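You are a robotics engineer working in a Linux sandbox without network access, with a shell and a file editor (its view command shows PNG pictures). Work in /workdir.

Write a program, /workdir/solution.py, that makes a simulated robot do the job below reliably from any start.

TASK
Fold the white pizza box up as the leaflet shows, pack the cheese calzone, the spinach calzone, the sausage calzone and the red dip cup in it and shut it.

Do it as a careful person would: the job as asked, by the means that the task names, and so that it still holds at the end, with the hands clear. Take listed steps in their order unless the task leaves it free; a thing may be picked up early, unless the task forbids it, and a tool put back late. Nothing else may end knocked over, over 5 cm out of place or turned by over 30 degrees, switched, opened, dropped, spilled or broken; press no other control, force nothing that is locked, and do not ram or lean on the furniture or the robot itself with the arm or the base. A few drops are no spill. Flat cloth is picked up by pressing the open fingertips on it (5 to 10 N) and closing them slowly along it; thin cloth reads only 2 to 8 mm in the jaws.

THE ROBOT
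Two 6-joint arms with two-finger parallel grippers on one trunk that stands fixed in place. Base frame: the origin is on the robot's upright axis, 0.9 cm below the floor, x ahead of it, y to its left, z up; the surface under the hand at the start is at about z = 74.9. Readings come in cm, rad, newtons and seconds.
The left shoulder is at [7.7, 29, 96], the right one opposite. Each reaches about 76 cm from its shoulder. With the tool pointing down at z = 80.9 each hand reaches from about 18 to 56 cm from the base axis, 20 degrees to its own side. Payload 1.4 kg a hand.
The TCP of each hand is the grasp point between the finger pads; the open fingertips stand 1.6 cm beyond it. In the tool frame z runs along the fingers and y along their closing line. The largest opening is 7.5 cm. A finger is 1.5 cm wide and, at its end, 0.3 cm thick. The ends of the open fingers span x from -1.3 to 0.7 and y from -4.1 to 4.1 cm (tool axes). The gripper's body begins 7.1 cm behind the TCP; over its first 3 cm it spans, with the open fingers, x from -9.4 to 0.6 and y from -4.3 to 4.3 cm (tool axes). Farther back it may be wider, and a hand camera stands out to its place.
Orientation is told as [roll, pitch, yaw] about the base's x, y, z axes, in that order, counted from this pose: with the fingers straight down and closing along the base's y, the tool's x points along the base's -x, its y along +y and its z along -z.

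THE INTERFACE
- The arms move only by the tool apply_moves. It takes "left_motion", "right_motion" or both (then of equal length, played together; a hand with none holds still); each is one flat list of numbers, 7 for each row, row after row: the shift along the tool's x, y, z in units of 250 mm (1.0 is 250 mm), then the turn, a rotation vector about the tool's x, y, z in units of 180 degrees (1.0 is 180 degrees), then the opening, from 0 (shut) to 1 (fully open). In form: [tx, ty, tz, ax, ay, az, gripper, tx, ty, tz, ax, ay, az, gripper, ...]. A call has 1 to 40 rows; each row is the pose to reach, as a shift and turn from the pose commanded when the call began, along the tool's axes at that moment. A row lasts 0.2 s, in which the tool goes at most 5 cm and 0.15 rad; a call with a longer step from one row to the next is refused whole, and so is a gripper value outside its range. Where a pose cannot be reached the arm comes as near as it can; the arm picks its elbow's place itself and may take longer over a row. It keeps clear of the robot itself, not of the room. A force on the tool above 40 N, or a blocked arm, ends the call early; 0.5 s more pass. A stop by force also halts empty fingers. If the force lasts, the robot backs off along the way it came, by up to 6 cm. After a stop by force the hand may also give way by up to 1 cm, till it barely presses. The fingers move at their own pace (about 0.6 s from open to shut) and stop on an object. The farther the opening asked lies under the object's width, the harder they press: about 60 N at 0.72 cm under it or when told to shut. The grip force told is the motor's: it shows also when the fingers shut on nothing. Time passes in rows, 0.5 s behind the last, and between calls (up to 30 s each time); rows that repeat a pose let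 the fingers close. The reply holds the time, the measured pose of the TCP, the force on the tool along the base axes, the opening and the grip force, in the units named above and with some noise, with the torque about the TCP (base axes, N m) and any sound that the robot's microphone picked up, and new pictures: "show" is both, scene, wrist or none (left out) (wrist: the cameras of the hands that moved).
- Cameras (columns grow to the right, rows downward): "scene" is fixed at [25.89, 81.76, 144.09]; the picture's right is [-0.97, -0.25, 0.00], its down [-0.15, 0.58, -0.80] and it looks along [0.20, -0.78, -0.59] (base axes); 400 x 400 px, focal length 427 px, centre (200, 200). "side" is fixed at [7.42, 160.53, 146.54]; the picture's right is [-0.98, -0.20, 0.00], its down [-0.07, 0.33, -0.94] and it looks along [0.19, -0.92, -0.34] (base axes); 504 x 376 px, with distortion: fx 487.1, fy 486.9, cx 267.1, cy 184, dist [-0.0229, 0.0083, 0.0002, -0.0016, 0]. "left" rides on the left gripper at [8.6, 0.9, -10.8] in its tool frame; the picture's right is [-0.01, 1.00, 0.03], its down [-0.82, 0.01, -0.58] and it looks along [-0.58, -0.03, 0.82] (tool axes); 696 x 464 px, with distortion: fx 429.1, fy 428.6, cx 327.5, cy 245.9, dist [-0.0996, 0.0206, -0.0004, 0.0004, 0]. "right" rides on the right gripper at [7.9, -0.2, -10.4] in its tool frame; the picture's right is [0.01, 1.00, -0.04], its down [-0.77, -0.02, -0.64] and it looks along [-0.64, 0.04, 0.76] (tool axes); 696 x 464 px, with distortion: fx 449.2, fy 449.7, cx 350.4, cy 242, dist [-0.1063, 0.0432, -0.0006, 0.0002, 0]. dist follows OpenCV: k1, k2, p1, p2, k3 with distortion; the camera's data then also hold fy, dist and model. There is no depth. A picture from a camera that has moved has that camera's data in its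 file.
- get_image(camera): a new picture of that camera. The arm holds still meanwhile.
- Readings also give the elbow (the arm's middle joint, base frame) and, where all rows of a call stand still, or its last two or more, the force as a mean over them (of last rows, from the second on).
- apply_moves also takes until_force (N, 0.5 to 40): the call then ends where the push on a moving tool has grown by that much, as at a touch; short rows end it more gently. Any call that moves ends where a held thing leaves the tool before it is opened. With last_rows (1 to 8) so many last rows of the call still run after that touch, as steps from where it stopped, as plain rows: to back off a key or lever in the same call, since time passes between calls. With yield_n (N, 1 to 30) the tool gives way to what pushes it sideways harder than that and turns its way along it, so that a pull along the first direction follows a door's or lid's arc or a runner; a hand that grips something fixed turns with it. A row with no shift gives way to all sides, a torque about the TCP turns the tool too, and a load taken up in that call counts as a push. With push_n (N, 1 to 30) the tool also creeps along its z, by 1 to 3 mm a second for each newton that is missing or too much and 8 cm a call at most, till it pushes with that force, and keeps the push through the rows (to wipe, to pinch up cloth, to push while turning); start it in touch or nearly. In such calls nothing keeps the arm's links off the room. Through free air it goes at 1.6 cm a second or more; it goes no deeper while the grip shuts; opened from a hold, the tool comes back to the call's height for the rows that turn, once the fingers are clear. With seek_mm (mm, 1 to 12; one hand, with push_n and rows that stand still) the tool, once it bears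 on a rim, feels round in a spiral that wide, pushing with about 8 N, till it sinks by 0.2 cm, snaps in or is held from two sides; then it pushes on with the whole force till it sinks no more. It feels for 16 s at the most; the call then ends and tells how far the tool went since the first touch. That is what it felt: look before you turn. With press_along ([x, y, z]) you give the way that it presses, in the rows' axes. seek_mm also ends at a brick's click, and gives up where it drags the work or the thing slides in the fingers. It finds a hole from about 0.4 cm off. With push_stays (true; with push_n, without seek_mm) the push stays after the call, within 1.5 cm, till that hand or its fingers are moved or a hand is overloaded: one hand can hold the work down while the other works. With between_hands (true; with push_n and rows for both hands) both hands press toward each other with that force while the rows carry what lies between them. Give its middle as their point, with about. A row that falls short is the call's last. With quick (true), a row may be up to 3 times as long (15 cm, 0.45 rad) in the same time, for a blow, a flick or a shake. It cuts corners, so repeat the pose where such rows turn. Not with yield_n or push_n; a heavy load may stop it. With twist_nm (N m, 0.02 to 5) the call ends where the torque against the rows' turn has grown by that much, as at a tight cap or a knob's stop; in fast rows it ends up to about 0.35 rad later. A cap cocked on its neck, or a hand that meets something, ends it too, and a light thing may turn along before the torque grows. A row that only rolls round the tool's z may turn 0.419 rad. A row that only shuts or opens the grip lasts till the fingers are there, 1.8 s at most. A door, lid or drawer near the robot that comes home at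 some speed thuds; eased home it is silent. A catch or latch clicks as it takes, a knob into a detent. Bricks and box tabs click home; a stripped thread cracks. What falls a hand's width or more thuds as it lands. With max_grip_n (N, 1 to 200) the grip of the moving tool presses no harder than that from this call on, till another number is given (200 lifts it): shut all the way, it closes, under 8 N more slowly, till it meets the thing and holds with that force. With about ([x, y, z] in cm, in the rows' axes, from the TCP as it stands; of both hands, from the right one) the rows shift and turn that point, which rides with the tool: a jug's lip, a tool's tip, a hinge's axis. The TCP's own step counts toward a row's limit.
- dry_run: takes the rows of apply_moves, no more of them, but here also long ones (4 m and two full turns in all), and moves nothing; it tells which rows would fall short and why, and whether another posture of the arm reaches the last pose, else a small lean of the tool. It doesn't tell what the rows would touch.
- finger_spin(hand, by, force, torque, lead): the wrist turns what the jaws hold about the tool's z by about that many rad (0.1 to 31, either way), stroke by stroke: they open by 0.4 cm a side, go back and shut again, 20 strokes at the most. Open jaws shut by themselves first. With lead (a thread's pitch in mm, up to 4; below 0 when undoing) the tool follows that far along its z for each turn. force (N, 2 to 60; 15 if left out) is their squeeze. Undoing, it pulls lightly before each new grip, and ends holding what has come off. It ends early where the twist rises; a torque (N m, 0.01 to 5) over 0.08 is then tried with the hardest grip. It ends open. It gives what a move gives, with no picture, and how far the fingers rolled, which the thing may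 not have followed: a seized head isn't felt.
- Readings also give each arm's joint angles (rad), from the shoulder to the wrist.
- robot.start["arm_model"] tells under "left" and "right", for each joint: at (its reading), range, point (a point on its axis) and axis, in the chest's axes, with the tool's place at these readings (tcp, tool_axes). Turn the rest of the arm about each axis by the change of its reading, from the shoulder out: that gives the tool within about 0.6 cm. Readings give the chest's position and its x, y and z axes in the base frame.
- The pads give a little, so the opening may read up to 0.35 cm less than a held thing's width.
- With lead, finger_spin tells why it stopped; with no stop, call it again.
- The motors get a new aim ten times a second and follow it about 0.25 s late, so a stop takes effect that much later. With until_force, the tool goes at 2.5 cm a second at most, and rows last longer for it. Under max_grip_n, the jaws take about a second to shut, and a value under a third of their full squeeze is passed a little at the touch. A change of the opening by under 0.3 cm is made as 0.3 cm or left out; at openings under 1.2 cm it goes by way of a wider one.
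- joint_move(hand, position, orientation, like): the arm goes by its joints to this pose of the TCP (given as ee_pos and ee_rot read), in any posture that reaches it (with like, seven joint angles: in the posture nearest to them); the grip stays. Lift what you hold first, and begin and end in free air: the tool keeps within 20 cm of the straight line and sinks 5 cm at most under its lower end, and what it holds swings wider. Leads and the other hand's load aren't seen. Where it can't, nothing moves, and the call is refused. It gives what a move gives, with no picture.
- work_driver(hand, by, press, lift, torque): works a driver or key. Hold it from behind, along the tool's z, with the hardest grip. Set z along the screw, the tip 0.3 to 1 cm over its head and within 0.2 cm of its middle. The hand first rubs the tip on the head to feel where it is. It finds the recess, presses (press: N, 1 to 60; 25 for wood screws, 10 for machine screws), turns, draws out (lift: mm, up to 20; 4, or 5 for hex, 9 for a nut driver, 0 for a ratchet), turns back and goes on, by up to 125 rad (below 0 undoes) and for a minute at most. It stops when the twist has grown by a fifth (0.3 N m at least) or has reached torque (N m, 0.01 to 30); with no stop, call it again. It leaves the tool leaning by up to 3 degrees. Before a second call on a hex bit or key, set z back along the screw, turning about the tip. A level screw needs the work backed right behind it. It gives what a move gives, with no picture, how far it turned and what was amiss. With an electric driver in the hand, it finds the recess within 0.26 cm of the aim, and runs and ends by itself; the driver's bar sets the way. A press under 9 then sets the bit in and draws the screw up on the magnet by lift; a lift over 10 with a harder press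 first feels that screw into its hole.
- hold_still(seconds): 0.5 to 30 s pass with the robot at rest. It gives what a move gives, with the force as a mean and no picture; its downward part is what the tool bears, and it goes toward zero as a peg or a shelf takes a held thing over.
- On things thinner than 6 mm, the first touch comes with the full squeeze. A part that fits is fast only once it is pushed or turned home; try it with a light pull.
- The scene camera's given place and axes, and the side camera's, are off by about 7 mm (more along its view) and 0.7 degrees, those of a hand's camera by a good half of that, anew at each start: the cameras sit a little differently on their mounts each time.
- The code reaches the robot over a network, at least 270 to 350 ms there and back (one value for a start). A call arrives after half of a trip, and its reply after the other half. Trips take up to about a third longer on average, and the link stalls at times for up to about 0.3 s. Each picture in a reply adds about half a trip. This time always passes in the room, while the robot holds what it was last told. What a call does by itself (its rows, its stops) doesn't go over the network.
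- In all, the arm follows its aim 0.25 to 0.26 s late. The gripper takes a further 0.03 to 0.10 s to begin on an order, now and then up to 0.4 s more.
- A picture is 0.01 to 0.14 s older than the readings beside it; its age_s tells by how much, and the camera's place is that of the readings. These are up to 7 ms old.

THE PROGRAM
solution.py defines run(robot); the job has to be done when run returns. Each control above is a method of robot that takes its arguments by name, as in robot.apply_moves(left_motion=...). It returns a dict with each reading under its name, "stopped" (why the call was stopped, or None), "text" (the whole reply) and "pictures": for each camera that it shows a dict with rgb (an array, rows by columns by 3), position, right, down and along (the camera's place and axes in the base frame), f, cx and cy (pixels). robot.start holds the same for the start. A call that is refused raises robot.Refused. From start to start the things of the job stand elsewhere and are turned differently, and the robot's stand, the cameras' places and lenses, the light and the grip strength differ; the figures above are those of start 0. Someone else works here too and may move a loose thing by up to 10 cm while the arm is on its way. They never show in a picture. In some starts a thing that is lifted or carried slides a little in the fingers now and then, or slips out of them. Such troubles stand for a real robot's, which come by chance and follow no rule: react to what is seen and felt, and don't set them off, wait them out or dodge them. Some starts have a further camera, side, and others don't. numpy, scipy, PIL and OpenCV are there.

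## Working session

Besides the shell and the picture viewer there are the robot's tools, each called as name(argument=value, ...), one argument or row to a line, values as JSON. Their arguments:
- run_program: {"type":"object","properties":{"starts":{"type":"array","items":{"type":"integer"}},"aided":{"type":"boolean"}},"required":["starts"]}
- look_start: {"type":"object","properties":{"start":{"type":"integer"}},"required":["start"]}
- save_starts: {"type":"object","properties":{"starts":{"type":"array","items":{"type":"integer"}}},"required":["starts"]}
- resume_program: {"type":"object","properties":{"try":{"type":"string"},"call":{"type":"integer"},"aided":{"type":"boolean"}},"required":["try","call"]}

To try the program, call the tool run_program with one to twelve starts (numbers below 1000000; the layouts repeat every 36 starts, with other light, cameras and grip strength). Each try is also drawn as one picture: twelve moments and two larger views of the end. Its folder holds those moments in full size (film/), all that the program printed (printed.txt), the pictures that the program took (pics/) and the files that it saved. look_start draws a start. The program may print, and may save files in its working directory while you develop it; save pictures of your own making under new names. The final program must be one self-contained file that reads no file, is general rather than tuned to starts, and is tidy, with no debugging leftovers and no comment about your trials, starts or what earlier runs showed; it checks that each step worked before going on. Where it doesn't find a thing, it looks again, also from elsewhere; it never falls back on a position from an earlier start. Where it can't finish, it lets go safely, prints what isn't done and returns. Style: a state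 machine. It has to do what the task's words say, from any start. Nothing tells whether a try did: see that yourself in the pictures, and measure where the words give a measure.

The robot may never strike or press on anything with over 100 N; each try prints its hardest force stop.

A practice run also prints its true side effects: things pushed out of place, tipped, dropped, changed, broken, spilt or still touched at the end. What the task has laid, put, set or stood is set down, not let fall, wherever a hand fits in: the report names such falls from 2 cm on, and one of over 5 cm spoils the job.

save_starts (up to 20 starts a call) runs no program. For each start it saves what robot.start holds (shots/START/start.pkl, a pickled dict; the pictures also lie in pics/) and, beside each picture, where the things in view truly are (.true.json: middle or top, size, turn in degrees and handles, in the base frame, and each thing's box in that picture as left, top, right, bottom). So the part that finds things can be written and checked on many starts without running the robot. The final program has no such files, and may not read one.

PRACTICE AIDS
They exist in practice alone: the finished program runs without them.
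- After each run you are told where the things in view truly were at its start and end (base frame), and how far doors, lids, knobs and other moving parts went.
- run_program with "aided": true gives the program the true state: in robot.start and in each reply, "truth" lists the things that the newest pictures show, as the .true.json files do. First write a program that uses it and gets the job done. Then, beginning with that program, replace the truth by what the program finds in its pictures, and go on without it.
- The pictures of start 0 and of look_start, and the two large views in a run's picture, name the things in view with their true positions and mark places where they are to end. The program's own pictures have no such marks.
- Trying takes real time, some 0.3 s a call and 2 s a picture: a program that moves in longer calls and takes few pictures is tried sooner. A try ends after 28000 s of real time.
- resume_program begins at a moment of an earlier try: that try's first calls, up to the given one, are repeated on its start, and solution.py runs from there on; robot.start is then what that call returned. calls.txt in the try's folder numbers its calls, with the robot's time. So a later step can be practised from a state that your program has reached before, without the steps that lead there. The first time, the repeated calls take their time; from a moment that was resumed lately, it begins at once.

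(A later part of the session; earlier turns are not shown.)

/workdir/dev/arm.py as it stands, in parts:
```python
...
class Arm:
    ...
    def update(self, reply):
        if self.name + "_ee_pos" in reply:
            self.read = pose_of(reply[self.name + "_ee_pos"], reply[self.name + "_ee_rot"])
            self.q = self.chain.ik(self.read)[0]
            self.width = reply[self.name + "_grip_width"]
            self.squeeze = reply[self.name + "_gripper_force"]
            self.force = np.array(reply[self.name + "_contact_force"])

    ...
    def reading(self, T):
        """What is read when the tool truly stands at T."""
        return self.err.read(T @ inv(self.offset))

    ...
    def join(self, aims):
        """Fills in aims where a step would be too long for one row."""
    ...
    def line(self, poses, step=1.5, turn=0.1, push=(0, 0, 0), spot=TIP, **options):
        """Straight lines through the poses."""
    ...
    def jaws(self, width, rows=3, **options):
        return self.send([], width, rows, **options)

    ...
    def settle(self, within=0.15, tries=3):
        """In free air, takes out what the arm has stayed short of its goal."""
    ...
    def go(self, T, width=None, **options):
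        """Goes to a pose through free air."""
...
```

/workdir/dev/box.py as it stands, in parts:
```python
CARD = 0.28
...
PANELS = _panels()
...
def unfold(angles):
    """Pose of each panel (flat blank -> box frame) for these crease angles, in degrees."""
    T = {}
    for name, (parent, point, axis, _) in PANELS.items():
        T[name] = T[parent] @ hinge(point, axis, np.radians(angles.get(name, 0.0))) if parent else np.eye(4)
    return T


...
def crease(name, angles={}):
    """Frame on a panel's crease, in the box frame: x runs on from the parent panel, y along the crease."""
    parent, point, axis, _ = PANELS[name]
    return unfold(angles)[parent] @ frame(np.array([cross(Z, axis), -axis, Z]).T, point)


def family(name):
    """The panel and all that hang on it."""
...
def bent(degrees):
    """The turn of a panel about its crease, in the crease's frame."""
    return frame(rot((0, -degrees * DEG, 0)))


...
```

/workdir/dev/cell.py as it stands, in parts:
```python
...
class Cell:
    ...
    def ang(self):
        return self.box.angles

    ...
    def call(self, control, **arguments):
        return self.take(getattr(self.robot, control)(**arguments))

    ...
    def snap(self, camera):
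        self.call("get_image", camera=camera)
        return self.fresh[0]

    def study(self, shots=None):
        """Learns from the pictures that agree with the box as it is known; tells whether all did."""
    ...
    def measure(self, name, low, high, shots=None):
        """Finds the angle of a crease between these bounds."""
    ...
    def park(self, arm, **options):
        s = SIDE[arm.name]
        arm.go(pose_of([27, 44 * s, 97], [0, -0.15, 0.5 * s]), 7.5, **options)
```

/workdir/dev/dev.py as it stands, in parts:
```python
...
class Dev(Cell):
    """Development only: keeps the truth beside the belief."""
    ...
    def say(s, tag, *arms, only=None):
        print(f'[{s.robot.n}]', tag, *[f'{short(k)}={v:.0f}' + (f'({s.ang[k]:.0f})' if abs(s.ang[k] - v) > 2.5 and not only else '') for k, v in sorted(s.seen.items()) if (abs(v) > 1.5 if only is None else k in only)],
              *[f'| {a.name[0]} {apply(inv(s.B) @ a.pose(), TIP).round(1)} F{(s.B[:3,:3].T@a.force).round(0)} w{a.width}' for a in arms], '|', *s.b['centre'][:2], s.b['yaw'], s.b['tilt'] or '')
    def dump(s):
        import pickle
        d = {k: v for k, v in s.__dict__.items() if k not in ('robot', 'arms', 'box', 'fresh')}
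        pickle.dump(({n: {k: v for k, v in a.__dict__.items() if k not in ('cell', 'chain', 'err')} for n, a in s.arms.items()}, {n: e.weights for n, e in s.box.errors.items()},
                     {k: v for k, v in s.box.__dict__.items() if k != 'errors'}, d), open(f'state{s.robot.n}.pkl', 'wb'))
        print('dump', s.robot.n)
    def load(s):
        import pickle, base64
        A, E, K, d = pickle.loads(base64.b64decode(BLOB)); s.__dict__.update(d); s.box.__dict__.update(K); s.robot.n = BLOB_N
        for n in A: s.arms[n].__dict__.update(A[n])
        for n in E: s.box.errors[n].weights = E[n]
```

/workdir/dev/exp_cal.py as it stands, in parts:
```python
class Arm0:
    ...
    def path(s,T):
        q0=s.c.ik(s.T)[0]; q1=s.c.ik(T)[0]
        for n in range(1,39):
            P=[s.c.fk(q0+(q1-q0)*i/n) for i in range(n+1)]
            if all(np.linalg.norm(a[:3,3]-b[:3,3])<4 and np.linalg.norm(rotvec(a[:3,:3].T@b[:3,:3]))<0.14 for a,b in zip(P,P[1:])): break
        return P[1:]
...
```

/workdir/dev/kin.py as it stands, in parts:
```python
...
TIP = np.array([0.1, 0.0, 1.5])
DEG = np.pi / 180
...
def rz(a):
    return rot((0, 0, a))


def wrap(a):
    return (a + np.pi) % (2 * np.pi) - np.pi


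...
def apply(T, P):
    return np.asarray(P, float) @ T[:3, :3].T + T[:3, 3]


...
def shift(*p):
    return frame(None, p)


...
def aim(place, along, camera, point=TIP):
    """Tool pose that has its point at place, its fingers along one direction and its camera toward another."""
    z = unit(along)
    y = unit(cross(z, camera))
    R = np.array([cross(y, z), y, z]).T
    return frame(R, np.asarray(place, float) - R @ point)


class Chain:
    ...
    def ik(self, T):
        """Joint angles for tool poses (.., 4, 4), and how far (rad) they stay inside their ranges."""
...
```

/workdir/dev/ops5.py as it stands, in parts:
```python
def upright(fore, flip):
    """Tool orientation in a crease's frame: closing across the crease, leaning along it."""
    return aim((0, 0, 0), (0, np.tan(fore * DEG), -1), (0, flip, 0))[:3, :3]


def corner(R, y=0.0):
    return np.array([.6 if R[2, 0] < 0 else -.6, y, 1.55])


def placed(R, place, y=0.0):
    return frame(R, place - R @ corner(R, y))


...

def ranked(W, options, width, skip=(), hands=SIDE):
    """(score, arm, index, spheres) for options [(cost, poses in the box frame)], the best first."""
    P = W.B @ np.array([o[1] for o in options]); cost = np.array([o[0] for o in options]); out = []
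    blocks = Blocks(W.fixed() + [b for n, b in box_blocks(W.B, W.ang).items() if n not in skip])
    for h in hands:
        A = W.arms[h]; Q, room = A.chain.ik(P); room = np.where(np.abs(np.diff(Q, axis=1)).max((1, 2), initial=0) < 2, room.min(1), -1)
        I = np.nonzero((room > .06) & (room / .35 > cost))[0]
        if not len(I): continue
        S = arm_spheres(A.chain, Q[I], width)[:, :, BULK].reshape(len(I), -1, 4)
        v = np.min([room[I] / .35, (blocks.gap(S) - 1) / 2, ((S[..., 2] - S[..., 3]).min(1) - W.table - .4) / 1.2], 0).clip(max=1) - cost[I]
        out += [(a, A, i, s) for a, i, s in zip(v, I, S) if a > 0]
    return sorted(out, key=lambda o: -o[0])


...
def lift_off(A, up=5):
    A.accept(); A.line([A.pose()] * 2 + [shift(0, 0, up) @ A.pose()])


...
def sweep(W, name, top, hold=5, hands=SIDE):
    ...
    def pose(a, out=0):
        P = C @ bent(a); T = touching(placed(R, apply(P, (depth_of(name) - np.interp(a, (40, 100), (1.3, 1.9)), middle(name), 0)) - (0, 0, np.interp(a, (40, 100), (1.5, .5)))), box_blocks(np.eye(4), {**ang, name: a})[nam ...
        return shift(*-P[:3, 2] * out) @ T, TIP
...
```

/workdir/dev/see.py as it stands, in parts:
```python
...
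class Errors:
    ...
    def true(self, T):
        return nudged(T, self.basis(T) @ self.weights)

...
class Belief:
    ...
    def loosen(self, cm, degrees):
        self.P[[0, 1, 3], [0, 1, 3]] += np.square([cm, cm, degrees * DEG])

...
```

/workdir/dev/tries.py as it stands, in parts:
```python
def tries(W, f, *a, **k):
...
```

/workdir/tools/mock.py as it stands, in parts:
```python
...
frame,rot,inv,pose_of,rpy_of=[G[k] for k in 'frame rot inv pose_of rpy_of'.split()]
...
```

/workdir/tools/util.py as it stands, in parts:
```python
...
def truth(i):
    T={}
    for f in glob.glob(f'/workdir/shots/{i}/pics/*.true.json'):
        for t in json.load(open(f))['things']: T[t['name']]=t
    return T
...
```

resume_program(
  try="054_start18",
  call=268,
  aided=true,
)

```text
start 18: the program ran to its end; ended at 650 s after 10 calls; force stops 0; side effects: calzone box lid is still touched; picture: runs/056_start18/film.png
truly, at the start (base frame, cm): white pizza box middle [39.9, 17.2, 74.6], turned 179.0 degrees; cheese calzone middle [41.4, 52.7, 75.5], turned -9.0 degrees; white pizza box inside top [39.9, 17.0, 74.7], turned 179.0 degrees; spinach calzone middle [53.3, 48.8, 75.5], turned 56.0 degrees; sausage calzone middle [35.0, -42.9, 75.5], turned 136.0 degrees; red dip cup middle [29.2, -29.8, 75.7], turned 164.0 degrees; white pizza box right front ear middle [27.4, 30.8, 74.6], turned to -0.0 degrees (shut 90.0, open 0.0); white pizza box right side middle [27.1, 17.5, 74.6], turned to 0.0 degrees (shut 90.0, open 0.0); white pizza box front wall middle [40.2, 30.5, 74.6], turned to -0.0 degrees (shut 90.0, open 0.0); white pizza box wall top middle [40.3, 33.5, 74.6], turned to -0.0 degrees (shut 90.0, open 0.0); white pizza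 box inner wall middle [40.4, 36.4, 74.6], turned to 0.0 degrees (shut 90.0, open 0.0); white pizza box lid flap middle [39.0, -21.3, 74.6], turned to 0.0 degrees (shut 90.0, open 0.0); white pizza box right back ear middle [26.8, 4.3, 74.6], turned to 0.0 degrees (shut 90.0, open 0.0); white pizza box left front ear middle [53.0, 30.1, 74.6], turned to -0.0 degrees (shut 90.0, open 0.0); white pizza box back wall middle [39.6, 3.9, 74.6], turned to -0.0 degrees (shut 90.0, open 0.0); white pizza box left side middle [52.7, 16.9, 74.6], turned to 0.0 degrees (shut 90.0, open 0.0)
truly, at the end (base frame, cm): white pizza box middle [40.8, 15.8, 74.6], turned 178.0 degrees; cheese calzone middle [41.4, 52.7, 75.5], turned -9.0 degrees; white pizza box inside top [40.8, 15.6, 74.7], turned 178.0 degrees; spinach calzone middle [53.3, 48.8, 75.5], turned 56.0 degrees; sausage calzone middle [35.0, -42.9, 75.5], turned 136.0 degrees; red dip cup middle [29.2, -29.8, 75.7], turned 164.0 degrees; white pizza box back wall middle [40.3, 2.5, 74.6], turned to -0.0 degrees (shut 90.0, open 0.0); white pizza box lid middle [39.8, -10.3, 74.6], turned to 0.0 degrees (shut 90.0, open 0.0); white pizza box wall top middle [41.2, 26.2, 79.9], turned to 85.2 degrees (shut 90.0, open 0.0); white pizza box right front ear middle [34.0, 26.4, 77.3], turned to 89.6 degrees (shut 90.0, open 0.0); white pizza box right back ear middle [33.1, 5.3, 77.3], turned to 81.1 degrees (shut 90.0, open 0.0); white pizza box left back ear middle [47.7, 4.8, 77.3], turned to 81.0 degrees (shut 90.0, open 0.0); white pizza box inner wall middle [41.2, 25.8, 77.3], turned to 94.0 degrees (shut 90.0, open 0.0); white pizza box front wall middle [41.2, 26.5, 77.2], turned to 89.5 degrees (shut 90.0, open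 0.0); white pizza box right lid wing middle [27.9, -10.2, 74.6], turned to 0.1 degrees (shut 90.0, open 0.0); white pizza box right side middle [30.6, 16.2, 77.2], turned to 89.1 degrees (shut 90.0, open 0.0)
truly, parts that move: white pizza box right front ear turns from 90 (shut) to 0 (open) degrees: -0 at the start, -0 to 89.9 on the way, 89.6 at the end; white pizza box right side turns from 90 (shut) to 0 (open) degrees: 0 at the start, 0 to 89.1 on the way, 89.1 at the end; white pizza box front wall turns from 90 (shut) to 0 (open) degrees: -0 at the start, -0 to 90.3 on the way, 89.5 at the end; white pizza box wall top turns from 90 (shut) to 0 (open) degrees: -0 at the start, -0 to 87 on the way, 85.2 at the end; white pizza box inner wall turns from 90 (shut) to 0 (open) degrees: 0 at the start, 0 to 120.7 on the way, 94 at the end; white pizza box lid flap turns from 90 (shut) to 0 (open) degrees: 0 at the start, 0 to 0 on the way, 0 at the end; white pizza box right back ear turns from 90 (shut) to 0 (open) degrees: 0 at the start, 0 to 81.1 on the way, 81.1 at the end; white pizza box left front ear turns from 90 (shut) to 0 (open) degrees: -0 at the start, -0 to 89.9 on the way, 89.7 at the end
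[269] sq 4.5 [ -6.9 -10.2   6.2] front=90 inner=121 rim=50 side+=88 | l [  5.1 -10.3   2.7] F[8. 1. 2.] w1.31 | 41.5 15.7 176.0 
[270] press [ -6.8 -10.2   5.7] front=90 inner=115 rim=56 side+=88 | l [  5.2 -10.3   2.3] F[ 3. -0. 22.] w1.31 | 41.5 15.7 176.0 
[271] slide 2 [ -5.7 -10.1   5.5] front=90 inner=115 rim=63 side+=88 | l [  6.2 -10.4   1.7] F[-15.   1.  21.] w1.03 | 41.2 15.7 177.0 
   ## heard: click, click
[272] slide -2 [ -6.3 -10.1   5.4] front=90 inner=98 rim=82 side+=89 | l [  5.8 -10.5   2.5] F[12.  1. 24.] w1.03 | 41.2 15.7 176.0 
[273] slide -2 [ -6.6 -10.2   5.3] front=90 inner=94 rim=86 side+=89 | l [  5.8 -10.6   3.6] F[13.  1. 25.] w1.03 | 41.3 15.7 176.0 
[274] slide 2 [ -5.2 -10.2   5.2] front=90 inner=94 rim=87 side+=89 | l [  7.1 -10.4   3.2] F[-16.   1.  22.] w1.03 | 40.8 15.8 178.0 
[276] open [ -5.6 -10.2   5.9] front=90 inner=94 rim=85 side+=89 | l [  6.8 -10.4   3.7] F[-3. -1.  1.] w5.01 | 40.8 15.8 178.0 
[278] up [ -5.7 -10.2  13.2] front=90 inner=94 rim=85 side+=89 | l [  6.7 -10.4  11. ] F[ 0. -0. -3.] w5.04 | 40.8 15.8 178.0 
dump 278
calls 278 cpu 0.1
```

```bash
cd /workdir && python3 - <<'E'
import json
for t in json.load(open('shots/18/pics/000_scene.true.json')):
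    if 'calzone' in t['name'] or 'cup' in t['name'] or t['name'] in('white pizza box','white pizza box inside'): print(t)
E
cat > dev/e16.py <<'E'
def main(robot):
    W = Dev(robot); W.load(); lift_off(W.arms['right'], 8)
    W.ang.update({'front': 89.5, 'rim': 86, 'inner': 94, 'side+': 89, 'side-': 89, 'front ear+': 90, 'front ear-': 90}); W.box.loosen(1, 2); W.study([W.snap('left'), W.snap('right')])
    for name, top in (('wing+', 168), ('wing-', 168), ('flap', 155)):
        tries(W, pinch, name); sweep(W, name, top, 1); W.dump()
E
./blob 056 278; ./mk kin cam box solid see arm cell dev blob ops5 tries e16; python3 tools/mock.py 056:278 2>&1 | cut -c1-100 | tail -12
```

```text
Traceback (most recent call last):
  File "/workdir/tools/mock.py", line 53, in <module>
    for i in sys.argv[1:]: G['run'](Mock(i))
                                    ~~~~^^^
  File "/workdir/tools/mock.py", line 25, in __init__
    s.T={h:pose_of(s.start[h+'_ee_pos'],s.start[h+'_ee_rot']) for h in('left','right')}; s.w={h:7.5 
                   ~~~~~~~^^^^^^^^^^^^^
KeyError: 'left_ee_pos'Traceback (most recent call last):
  File "<stdin>", line 3, in <module>
TypeError: string indices must be integers, not 'str'
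```

```bash
cd /workdir && cp runs/056_start18/state278.pkl runs/056_start18/state277.pkl; python3 - <<'E'
import sys; sys.path.insert(0,'tools')
from util import *
for n,t in truth(18).items():
    if 'calzone' in n or 'cup' in n or n in('white pizza box','white pizza box inside'): print(t)
E
./blob 056 277; ./mk kin cam box solid see arm cell dev blob ops5 tries e16; python3 tools/mock.py 056:277 2>&1 | cut -c1-100 | tail -12
```

```text
{'name': 'white pizza box', 'centre': [39.9, 17.2, 74.6], 'size': [20.3, 21.3, 0.3], 'yaw': 179.0, 'tilt': 0, 'foot_top_z': [74.4, 74.7], 'box': [44, -8, 381, 242]}
{'name': 'cheese calzone', 'centre': [41.4, 52.7, 75.5], 'size': [10.8, 5.3, 2.1], 'yaw': -9.0, 'tilt': 0, 'foot_top_z': [74.4, 76.5], 'box': [603, -1, 699, 134]}
{'name': 'white pizza box inside', 'top': [39.9, 17.0, 74.7], 'size': [17.6, 17.6], 'yaw': 179.0}
{'name': 'spinach calzone', 'centre': [53.3, 48.8, 75.5], 'size': [10.8, 5.3, 2.1], 'yaw': 56.0, 'tilt': 0, 'foot_top_z': [74.4, 76.5], 'box': [536, 169, 628, 231]}
{'name': 'sausage calzone', 'centre': [35.0, -42.9, 75.5], 'size': [10.8, 5.3, 2.1], 'yaw': 136.0, 'tilt': 0, 'foot_top_z': [74.4, 76.5]}
{'name': 'red dip cup', 'centre': [29.2, -29.8, 75.7], 'size': [5.6, 5.6, 2.6], 'yaw': 164.0, 'tilt': 0, 'foot_top_z': [74.4, 77.0]}
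[290] pinch wing+ r (0, 1, 0, 36) 0.4 i[-2.7 27.6 -0.1] w4.12 g10 o-1.2 3.8000000000000003 peak 0.1 
[310] sweep wing+ r (-40, 1, -3, -3, -5) [-5. 25.] 0.4  42:0 62:0 82:0 102:0 122:0 142:0 162:0 172:0
dump 310
[320] pinch wing- r (0, -1, 0, 36) 0.4 i[ -2.7 -27.6  -0.1] w4.12 g10 o-1.2 3.8000000000000003 peak 
[340] sweep wing- r (30, -1, 3, -10, -10) [ 6. 25.] 0.8  42:0 62:0 82:0 102:0 122:0 142:0 162:0 172:
dump 340
[350] pinch flap r (0, -1, 0, 36) 0.4 i[-2.6 -0.  -0.1] w4.160000000000001 g10 o-1.1 3.8400000000000
[369] sweep flap r (0, -1, 0, -20, -20) [-0. 18.] 0.9  42:0 62:0 82:0 102:0 122:0 142:0 158:0 x0.0 r
dump 369
calls 369 cpu 4.5
```

resume_program(
  try="056_start18",
  call=277,
  aided=true,
)

```text
start 18: the program ran to its end; ended at 933 s after 125 calls; force stops 0; side effects: none; picture: runs/057_start18/film.png
truly, at the start (base frame, cm): white pizza box middle [39.9, 17.2, 74.6], turned 179.0 degrees; cheese calzone middle [41.4, 52.7, 75.5], turned -9.0 degrees; white pizza box inside top [39.9, 17.0, 74.7], turned 179.0 degrees; spinach calzone middle [53.3, 48.8, 75.5], turned 56.0 degrees; sausage calzone middle [35.0, -42.9, 75.5], turned 136.0 degrees; red dip cup middle [29.2, -29.8, 75.7], turned 164.0 degrees; white pizza box right front ear middle [27.4, 30.8, 74.6], turned to -0.0 degrees (shut 90.0, open 0.0); white pizza box right side middle [27.1, 17.5, 74.6], turned to 0.0 degrees (shut 90.0, open 0.0); white pizza box front wall middle [40.2, 30.5, 74.6], turned to -0.0 degrees (shut 90.0, open 0.0); white pizza box wall top middle [40.3, 33.5, 74.6], turned to -0.0 degrees (shut 90.0, open 0.0); white pizza box inner wall middle [40.4, 36.4, 74.6], turned to 0.0 degrees (shut 90.0, open 0.0); white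 pizza box lid flap middle [39.0, -21.3, 74.6], turned to 0.0 degrees (shut 90.0, open 0.0); white pizza box right back ear middle [26.8, 4.3, 74.6], turned to 0.0 degrees (shut 90.0, open 0.0); white pizza box left front ear middle [53.0, 30.1, 74.6], turned to -0.0 degrees (shut 90.0, open 0.0); white pizza box back wall middle [39.6, 3.9, 74.6], turned to -0.0 degrees (shut 90.0, open 0.0); white pizza box left side middle [52.7, 16.9, 74.6], turned to 0.0 degrees (shut 90.0, open 0.0)
truly, at the end (base frame, cm): white pizza box middle [40.5, 16.3, 74.6], turned 175.0 degrees; cheese calzone middle [41.4, 52.7, 75.5], turned -9.0 degrees; white pizza box inside top [40.4, 16.1, 74.7], turned 175.0 degrees; spinach calzone middle [53.3, 48.8, 75.5], turned 56.0 degrees; sausage calzone middle [35.0, -42.9, 75.5], turned 136.0 degrees; red dip cup middle [29.2, -29.8, 75.7], turned 164.0 degrees; white pizza box lid flap middle [37.4, -20.0, 76.8], turned to 85.3 degrees (shut 90.0, open 0.0); white pizza box back wall middle [39.3, 3.0, 74.6], turned to -0.0 degrees (shut 90.0, open 0.0); white pizza box right back ear middle [32.3, 6.1, 77.3], turned to 80.8 degrees (shut 90.0, open 0.0); white pizza box lid middle [38.3, -9.8, 74.6], turned to 0.0 degrees (shut 90.0, open 0.0); white pizza box left back ear middle [46.8, 4.9, 77.3], turned to 80.7 degrees (shut 90.0, open 0.0); white pizza box right lid wing middle [28.6, -9.3, 76.7], turned to 90.9 degrees (shut 90.0, open 0.0); white pizza box left lid wing middle [47.7, -10.9, 76.7], turned to 95.9 degrees (shut 90.0, open 0.0); white pizza box right side middle [30.3, 17.1, 77.2], turned to 89.0 degrees (shut 90.0, open 0.0); white pizza box left side middle [50.6, 15.4, 77.2], turned to 89.0 degrees (shut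 90.0, open 0.0); white pizza box inner wall middle [41.3, 26.2, 77.3], turned to 94.1 degrees (shut 90.0, open 0.0)
truly, parts that move: white pizza box right front ear turns from 90 (shut) to 0 (open) degrees: -0 at the start, -0 to 89.9 on the way, 89.6 at the end; white pizza box right side turns from 90 (shut) to 0 (open) degrees: 0 at the start, 0 to 89.1 on the way, 89 at the end; white pizza box front wall turns from 90 (shut) to 0 (open) degrees: -0 at the start, -0 to 90.3 on the way, 89.5 at the end; white pizza box wall top turns from 90 (shut) to 0 (open) degrees: -0 at the start, -0 to 87 on the way, 85.1 at the end; white pizza box inner wall turns from 90 (shut) to 0 (open) degrees: 0 at the start, 0 to 120.7 on the way, 94.1 at the end; white pizza box lid flap turns from 90 (shut) to 0 (open) degrees: 0 at the start, 0 to 154.5 on the way, 85.3 at the end; white pizza box right back ear turns from 90 (shut) to 0 (open) degrees: 0 at the start, 0 to 81.1 on the way, 80.8 at the end; white pizza box left front ear turns from 90 (shut) to 0 (open) degrees: -0 at the start, -0 to 89.9 on the way, 89.6 at the end
[291] pinch wing+ r (0, 1, 0, 36) 0.4 i[-2.6 27.5  0.4] w4.26 g5 o-0.4 3.82 peak 0.0 be+=81 be-=81 fe+=90 rim=85 side+=89 | 40.9 15.9 179.0 
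[301] pinch wing+ r (0, 1, 0, 36) 0.4 i[-2.5 27.6  0.3] w4.28 g8 o-0.3 4.0 peak 35.5 be+=81 be-=81 fe+=90 rim=85 side+=89 wing+=11(17) | 41.1 16.0 179.0 
[324] sweep wing+ l (20, -1, -6, -10, -10) [-6. 23.] 0.6  27:16 38:27 45:33 51:39 56:46 64:54 73:63 90:82 111/1.3:109 144/1.4:135 168/1.3:162 x1.5 rest 91; be+=81 be-=81 side+=89 side-=89(86) wing+=91 | 41.1 16.0 179.0 
dump 324
[336] pinch wing- r (10, -1, 0, 36) 0.4 i[ -2.8 -27.8  -0.1] w4.09 g2 o-0.9 3.75 peak 0.0 be+=81 be-=81 front=90 rim=85 side-=89 wing+=91 | 40.6 16.1 177.0 
[346] pinch wing- r (0, -1, 0, 36) 0.4 i[ -2.7 -27.5  -0.2] w4.23 g7 o-1.0 4.07 peak 37.3 be+=81 be-=81 front=90 rim=85 side-=89 wing+=91 wing-=14 | 40.2 16.1 175.0 
[370] sweep wing- r (20, 1, -6, -10, -10) [ 1. 30.] 0.6  30:28 43:40 53:50 63:59 71:67 79:74 89:81 92:83 101:89 122:107 158/0.5:142 175/0.9:171 x2.2 rest 95; be+=81 be-=81 side+=89 side-=89 wing+=91 wing-=96 | 40.4 15.6 175.0 
dump 370
[381] pinch flap r (0, -1, -4, 46) 0.3 i[-2.7 -3.8  0. ] w4.35 g7 o-0.5 3.84 peak 47.5 be+=81 be-=81 flap=21 front=90 rim=85 side+=89 wing+=91 wing-=96 | 40.5 16.3 175.0 
[402] sweep flap r (0, -1, 0, -20, -20) [-0. 18.] 0.9  42:39 55:52 65:62 74:69 82:74 100:90 120:109 142:131 162:154 x0.0 rest 75; be+=81 be-=81 flap=85(75) inner=94 side+=89 side-=89 wing+=91 wing-=96 | 40.5 16.3 175.0 
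dump 402
calls 402 cpu 8.9
```

```bash
cd /workdir && cat > dev/pack0.py <<'E'
SPOTS = [(-3.1, -5.7, 0), (5.7, -3.1, 90), (3.1, 5.9, 0)]


def grasp_pose(item, yaw, tilt, z=.35):
    return item @ frame(rz(yaw * DEG)) @ placed(upright(tilt, 1), np.array([0, 0, z]))


def pack(W, name, spot):
    T = W.things.pop(name)[0].copy(); T[2, 3] = W.table; I = inv(W.B) @ T; cup = 'cup' in name
    S = frame(rz(spot[2] * DEG), (*spot[:2], CARD / 2))
    keys = list(itertools.product(range(0, 360, 30) if cup else (90, 270), (0, 90, 180, 270) if cup else (90, 270), range(-10, 41, 10)))
    opts = [(abs(t) * .006, [shift(0, 0, z) @ grasp_pose(F, y, t) for F, y, z in ((I, a, 0), (I, a, 8), (S, b, 8), (S, b, 0))]) for a, b, t in keys]
    v, A, i, _ = ranked(W, opts, 7.5, PANELS, jump=9)[0]; P = [W.B @ p for p in opts[i][1]]; W.park(A.other)
    A.go(P[1], 7.5, show='wrist'); A.line(shift(0, 0, 3) @ P[0]); A.settle(.3); A.line(P[0], step=.8); A.settle(.25)
    A.jaws(0, 8, max_grip_n=4); log = f'w{A.width} g{A.squeeze} z{apply(A.pose(), TIP)[2] - W.table:.1f}'
    A.line(P[1], step=1); n = 12
    Q = A.chain.ik(np.array([A.reading(p) for p in P[1:3]]))[0]; turn = wrap(np.arctan2(*P[2][1::-1, 1]) - np.arctan2(*P[1][1::-1, 1])); free = Q[1, 0] - Q[0, 0] - (Q[1, 5] - Q[0, 5]); turn += 2 * np.pi * round((free - turn) / 2 / np.pi)
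    A.line([frame(rz(turn * t) @ P[1][:3, :3], P[1][:3, 3] * (1 - t) + t * P[2][:3, 3]) for t in np.linspace(0, 1, n)[1:]], step=2.5, show='wrist'); A.settle(.4); log += f' w{A.width}'
    A.line(P[3], step=.8); A.settle(.3); A.jaws(A.width + 1.3, max_grip_n=200); A.line(P[2], show='wrist')
    W.say(f'pack {name} {A.name[0]} {keys[i]} {v:.1f} {log} {apply(inv(W.B), W.tthings[name][0][:3, 3]).round(1)}', only=[])


def wing_grip(k, a):
    s, y, flip, t0, t1 = k; name = 'wing' + s
    p = apply(unfold({'back': a, name: 92})[name], (12.1 * (1 if s == '+' else -1), y, 0))
    return aim(p, (0, np.tan(np.interp(a, (0, 90), (t0, t1)) * DEG), -1), (0, flip, 0), np.array([0, 0, .8]))


def raise_lid(W):
    keys = list(itertools.product('+-', (32, 29, 26), (1, -1), (-20, 0), (30, 45)))
    opts = [((32 - k[1]) * .02 + (k[3] + 45 - k[4] + 20) * .005, [shift(0, 0, 5) @ wing_grip(k, 0)] + [wing_grip(k, a) for a in (0, 45, 90)]) for k in keys]
    v, A, i, _ = ranked(W, opts, 3, PANELS)[0]; k = keys[i]; W.park(A.other); log = ''
    A.go(W.B @ opts[i][1][0], 3.5, show='wrist'); W.study(); A.line(W.B @ wing_grip(k, 0), step=1); A.settle(.3); A.jaws(0, 6, max_grip_n=6); log += f'w{A.width} g{A.squeeze}'
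    for a, b in ((0, 45), (45, 90), (90, 45)):
        A.line([W.B @ wing_grip(k, x) for x in np.linspace(a, b, 10)[1:]], step=2.5); log += f" {W.tru['back']},{W.tru['lid']}"
    A.jaws(3.5, max_grip_n=200); A.line(A.pose() @ shift(0, 0, -6), show='both'); W.measure('back', 0, 50)
    W.say(f'raise {A.name[0]} {k} {v:.1f} {log}', only=family('back') + ['back ear+', 'back ear-'])


def lid_pose(k, a, out=0):
    fore, flip, u, r1 = k; lean = np.interp(a, (100, 180), (40, 15)); R = bent(-lean)[:3, :3] @ upright(fore, flip); back = min(a, 90)
    P = bent(back) @ shift(5.3, 0, 0) @ bent(a - back); r = np.interp(a, (100, 150), (17.3, r1)); p = apply(P, (r, 0, -.3))
    if a < 95 - lean:
        p = apply(P, (20.3, 0, -.3)); d = bent(95 - lean)[:3, 0]; p = p - d * min(20.3 - r, p[2] / d[2])
    return crease('back') @ placed(R, p + (out, u, 0)), corner(R)


def shut(W):
    a0 = W.ang['back']; keys = list(itertools.product(range(-30, 31, 10), (1, -1), (-5, 0, 5), (17.3, 13, 10)))
    opts = [(abs(k[0]) * .004 + abs(k[2]) * .02 + (17.3 - k[3]) * .02, [shift(0, 0, 5) @ lid_pose(k, a0, 4)[0]] + [lid_pose(k, a, o)[0] for a, o in ((a0, 4), (60, 0), (100, 0), (140, 0), (180, 0))]) for k in keys]
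    v, A, i, _ = ranked(W, opts, 0, PANELS)[0]; k = keys[i]; W.park(A.other); log = ''
    A.go(W.B @ opts[i][1][0], 0, show='wrist'); W.study(); A.line([W.B @ lid_pose(k, a0, o)[0] for o in (4, 0)])
    marks = (a0, 60, 90, 120, 140, 155, 165, 170, 175, 180, 183)
    for a, b in zip(marks, marks[1:]):
        A.line([W.B @ lid_pose(k, x)[0] for x in np.linspace(a, b, 6)[1:]], step=2.5); log += f' {b}:' + ','.join(f'{W.tru[n]:.0f}' for n in family('back') + ['back ear+'])
    W.say(f'shut {A.name[0]} {k} {v:.1f} {log}', A, only=[]); lift_off(A, 8); W.ang.update(back=90, lid=90); W.park(A, show='both'); W.call('hold_still', seconds=10); W.snap('scene'); W.say('end')
E
cat > dev/e17.py <<'E'
def main(robot):
    W = Dev(robot); W.load(); W.things = dict(W.things)
    for name, spot in zip(('cheese calzone', 'spinach calzone', 'sausage calzone', 'red dip cup'), SPOTS + [(-4.5, 4, 0)]): pack(W, name, spot)
    W.dump(); raise_lid(W); W.dump(); shut(W)
E
sed -i 's/def ranked(W, options, width, skip=(), hands=SIDE):/def ranked(W, options, width, skip=(), hands=SIDE, jump=2):/; s/initial=0) < 2, room/initial=0) < jump, room/' dev/ops5.py
./blob 057 402; ./mk kin cam box solid see arm cell dev blob ops5 tries pack0 e17; python3 tools/mock.py 057:402 2>&1 | cut -c1-140 | tail -12
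```

```text
[412] pack cheese calzone l (90, 270, 0) 1.0 w0.0 g10.0 z0.4 w0.0 [  1.  -36.5   0.5] | 40.5 16.3 175.0 
Traceback (most recent call last):
  File "solution.py", line 1456, in run
    main(r)
  File "solution.py", line 1424, in main
    for name, spot in zip(('cheese calzone', 'spinach calzone', 'sausage calzone', 'red dip cup'), SPOTS + [(-4.5, 4, 0)]): pack(W, name, sp
  File "solution.py", line 1376, in pack
    v, A, i, _ = ranked(W, opts, 7.5, PANELS, jump=9)[0]; P = [W.B @ p for p in opts[i][1]]; W.park(A.other)
IndexError: list index out of range
calls 412 cpu 0.2
```

```bash
cd /workdir && ls && ls dev tools tmp | head -120 && cat mk && cat blob && cat lp && wc -l dev/*.py
```

```text
__pycache__
blob
dev
lp
mk
pics
runs
shots
solution.py
start0
tmp
tools
dev:
arm.py
arm0.py
blob.py
box.py
calib.py
cam.py
cell.py
cell0.py
dev.py
e1.py
e10.py
e11.py
e12.py
e13.py
e14.py
e15.py
e16.py
e17.py
e2.py
e3.py
e4.py
e5.py
e6.py
e7.py
e8.py
e9.py
exp_cal.py
kin.py
log.py
ops0.py
ops1.py
ops2.py
ops3.py
ops4.py
ops5.py
pack0.py
pin0.py
see.py
see0.py
solid.py
tries.py

tmp:
A.npy
D.pkl
a.png
b.png
base.py
chk.py
db.py
db2.py
err0.py
err1.py
err2.py
err3.py
f.py
feas.py
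fit0.py
fits.pkl
g1.py
g2.py
g3.py
g4.py
j.py
j2.py
j3.py
j4.py
lay.png
lay.py
log.pkl
m.png
m.py
m2.png
o0.txt
o1.txt
rl.py
rp.py
state105.pkl
state107.pkl
state134.pkl
state139.pkl
state158.pkl
state166.pkl
state180.pkl
state182.pkl
state187.pkl
state197.pkl
state201.pkl
state220.pkl
state240.pkl
state241.pkl
state245.pkl
state246.pkl
state247.pkl
state251.pkl
state252.pkl
state253.pkl
state257.pkl
state261.pkl
state310.pkl
state340.pkl
state369.pkl
state42.pkl
state43.pkl
state45.pkl
state53.pkl
state59.pkl
state86.pkl
t1.py
t2.py
t3.py
w.py

tools:
mock.py
mont.py
util.py
#!/bin/bash
cd /workdir; out=""; for f in "$@"; do cat dev/$f.py; echo; echo; done > solution.py; cat dev/log.py >> solution.py; python3 -m py_compile solution.py
#!/usr/bin/env python3
import sys,glob,base64
f=glob.glob(f'/workdir/runs/{sys.argv[1]}*/state{sys.argv[2]}.pkl')[0]
open('/workdir/dev/blob.py','w').write(f"BLOB_N = {sys.argv[2]}\nBLOB = '{base64.b64encode(open(f,'rb').read()).decode()}'\n")
#!/bin/bash
d=$(ls -d /workdir/runs/* | sort | tail -${1:-1} | head -1); echo $d; cut -c1-${2:-170} $d/printed.txt
    200 dev/arm.py
    219 dev/arm0.py
      2 dev/blob.py
     96 dev/box.py
      8 dev/calib.py
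     66 dev/cam.py
    112 dev/cell.py
     62 dev/cell0.py
     35 dev/dev.py
     22 dev/e1.py
     29 dev/e10.py
     19 dev/e11.py
     21 dev/e12.py
     11 dev/e13.py
      4 dev/e14.py
      8 dev/e15.py
      5 dev/e16.py
      4 dev/e17.py
     24 dev/e2.py
     26 dev/e3.py
     24 dev/e4.py
     19 dev/e5.py
     22 dev/e6.py
     13 dev/e7.py
     29 dev/e8.py
     25 dev/e9.py
     40 dev/exp_cal.py
    167 dev/kin.py
     33 dev/log.py
     48 dev/ops0.py
    104 dev/ops1.py
    173 dev/ops2.py
    201 dev/ops3.py
    253 dev/ops4.py
    288 dev/ops5.py
     56 dev/pack0.py
     36 dev/pin0.py
    295 dev/see.py
     94 dev/see0.py
     70 dev/solid.py
     10 dev/tries.py
   2973 total
```

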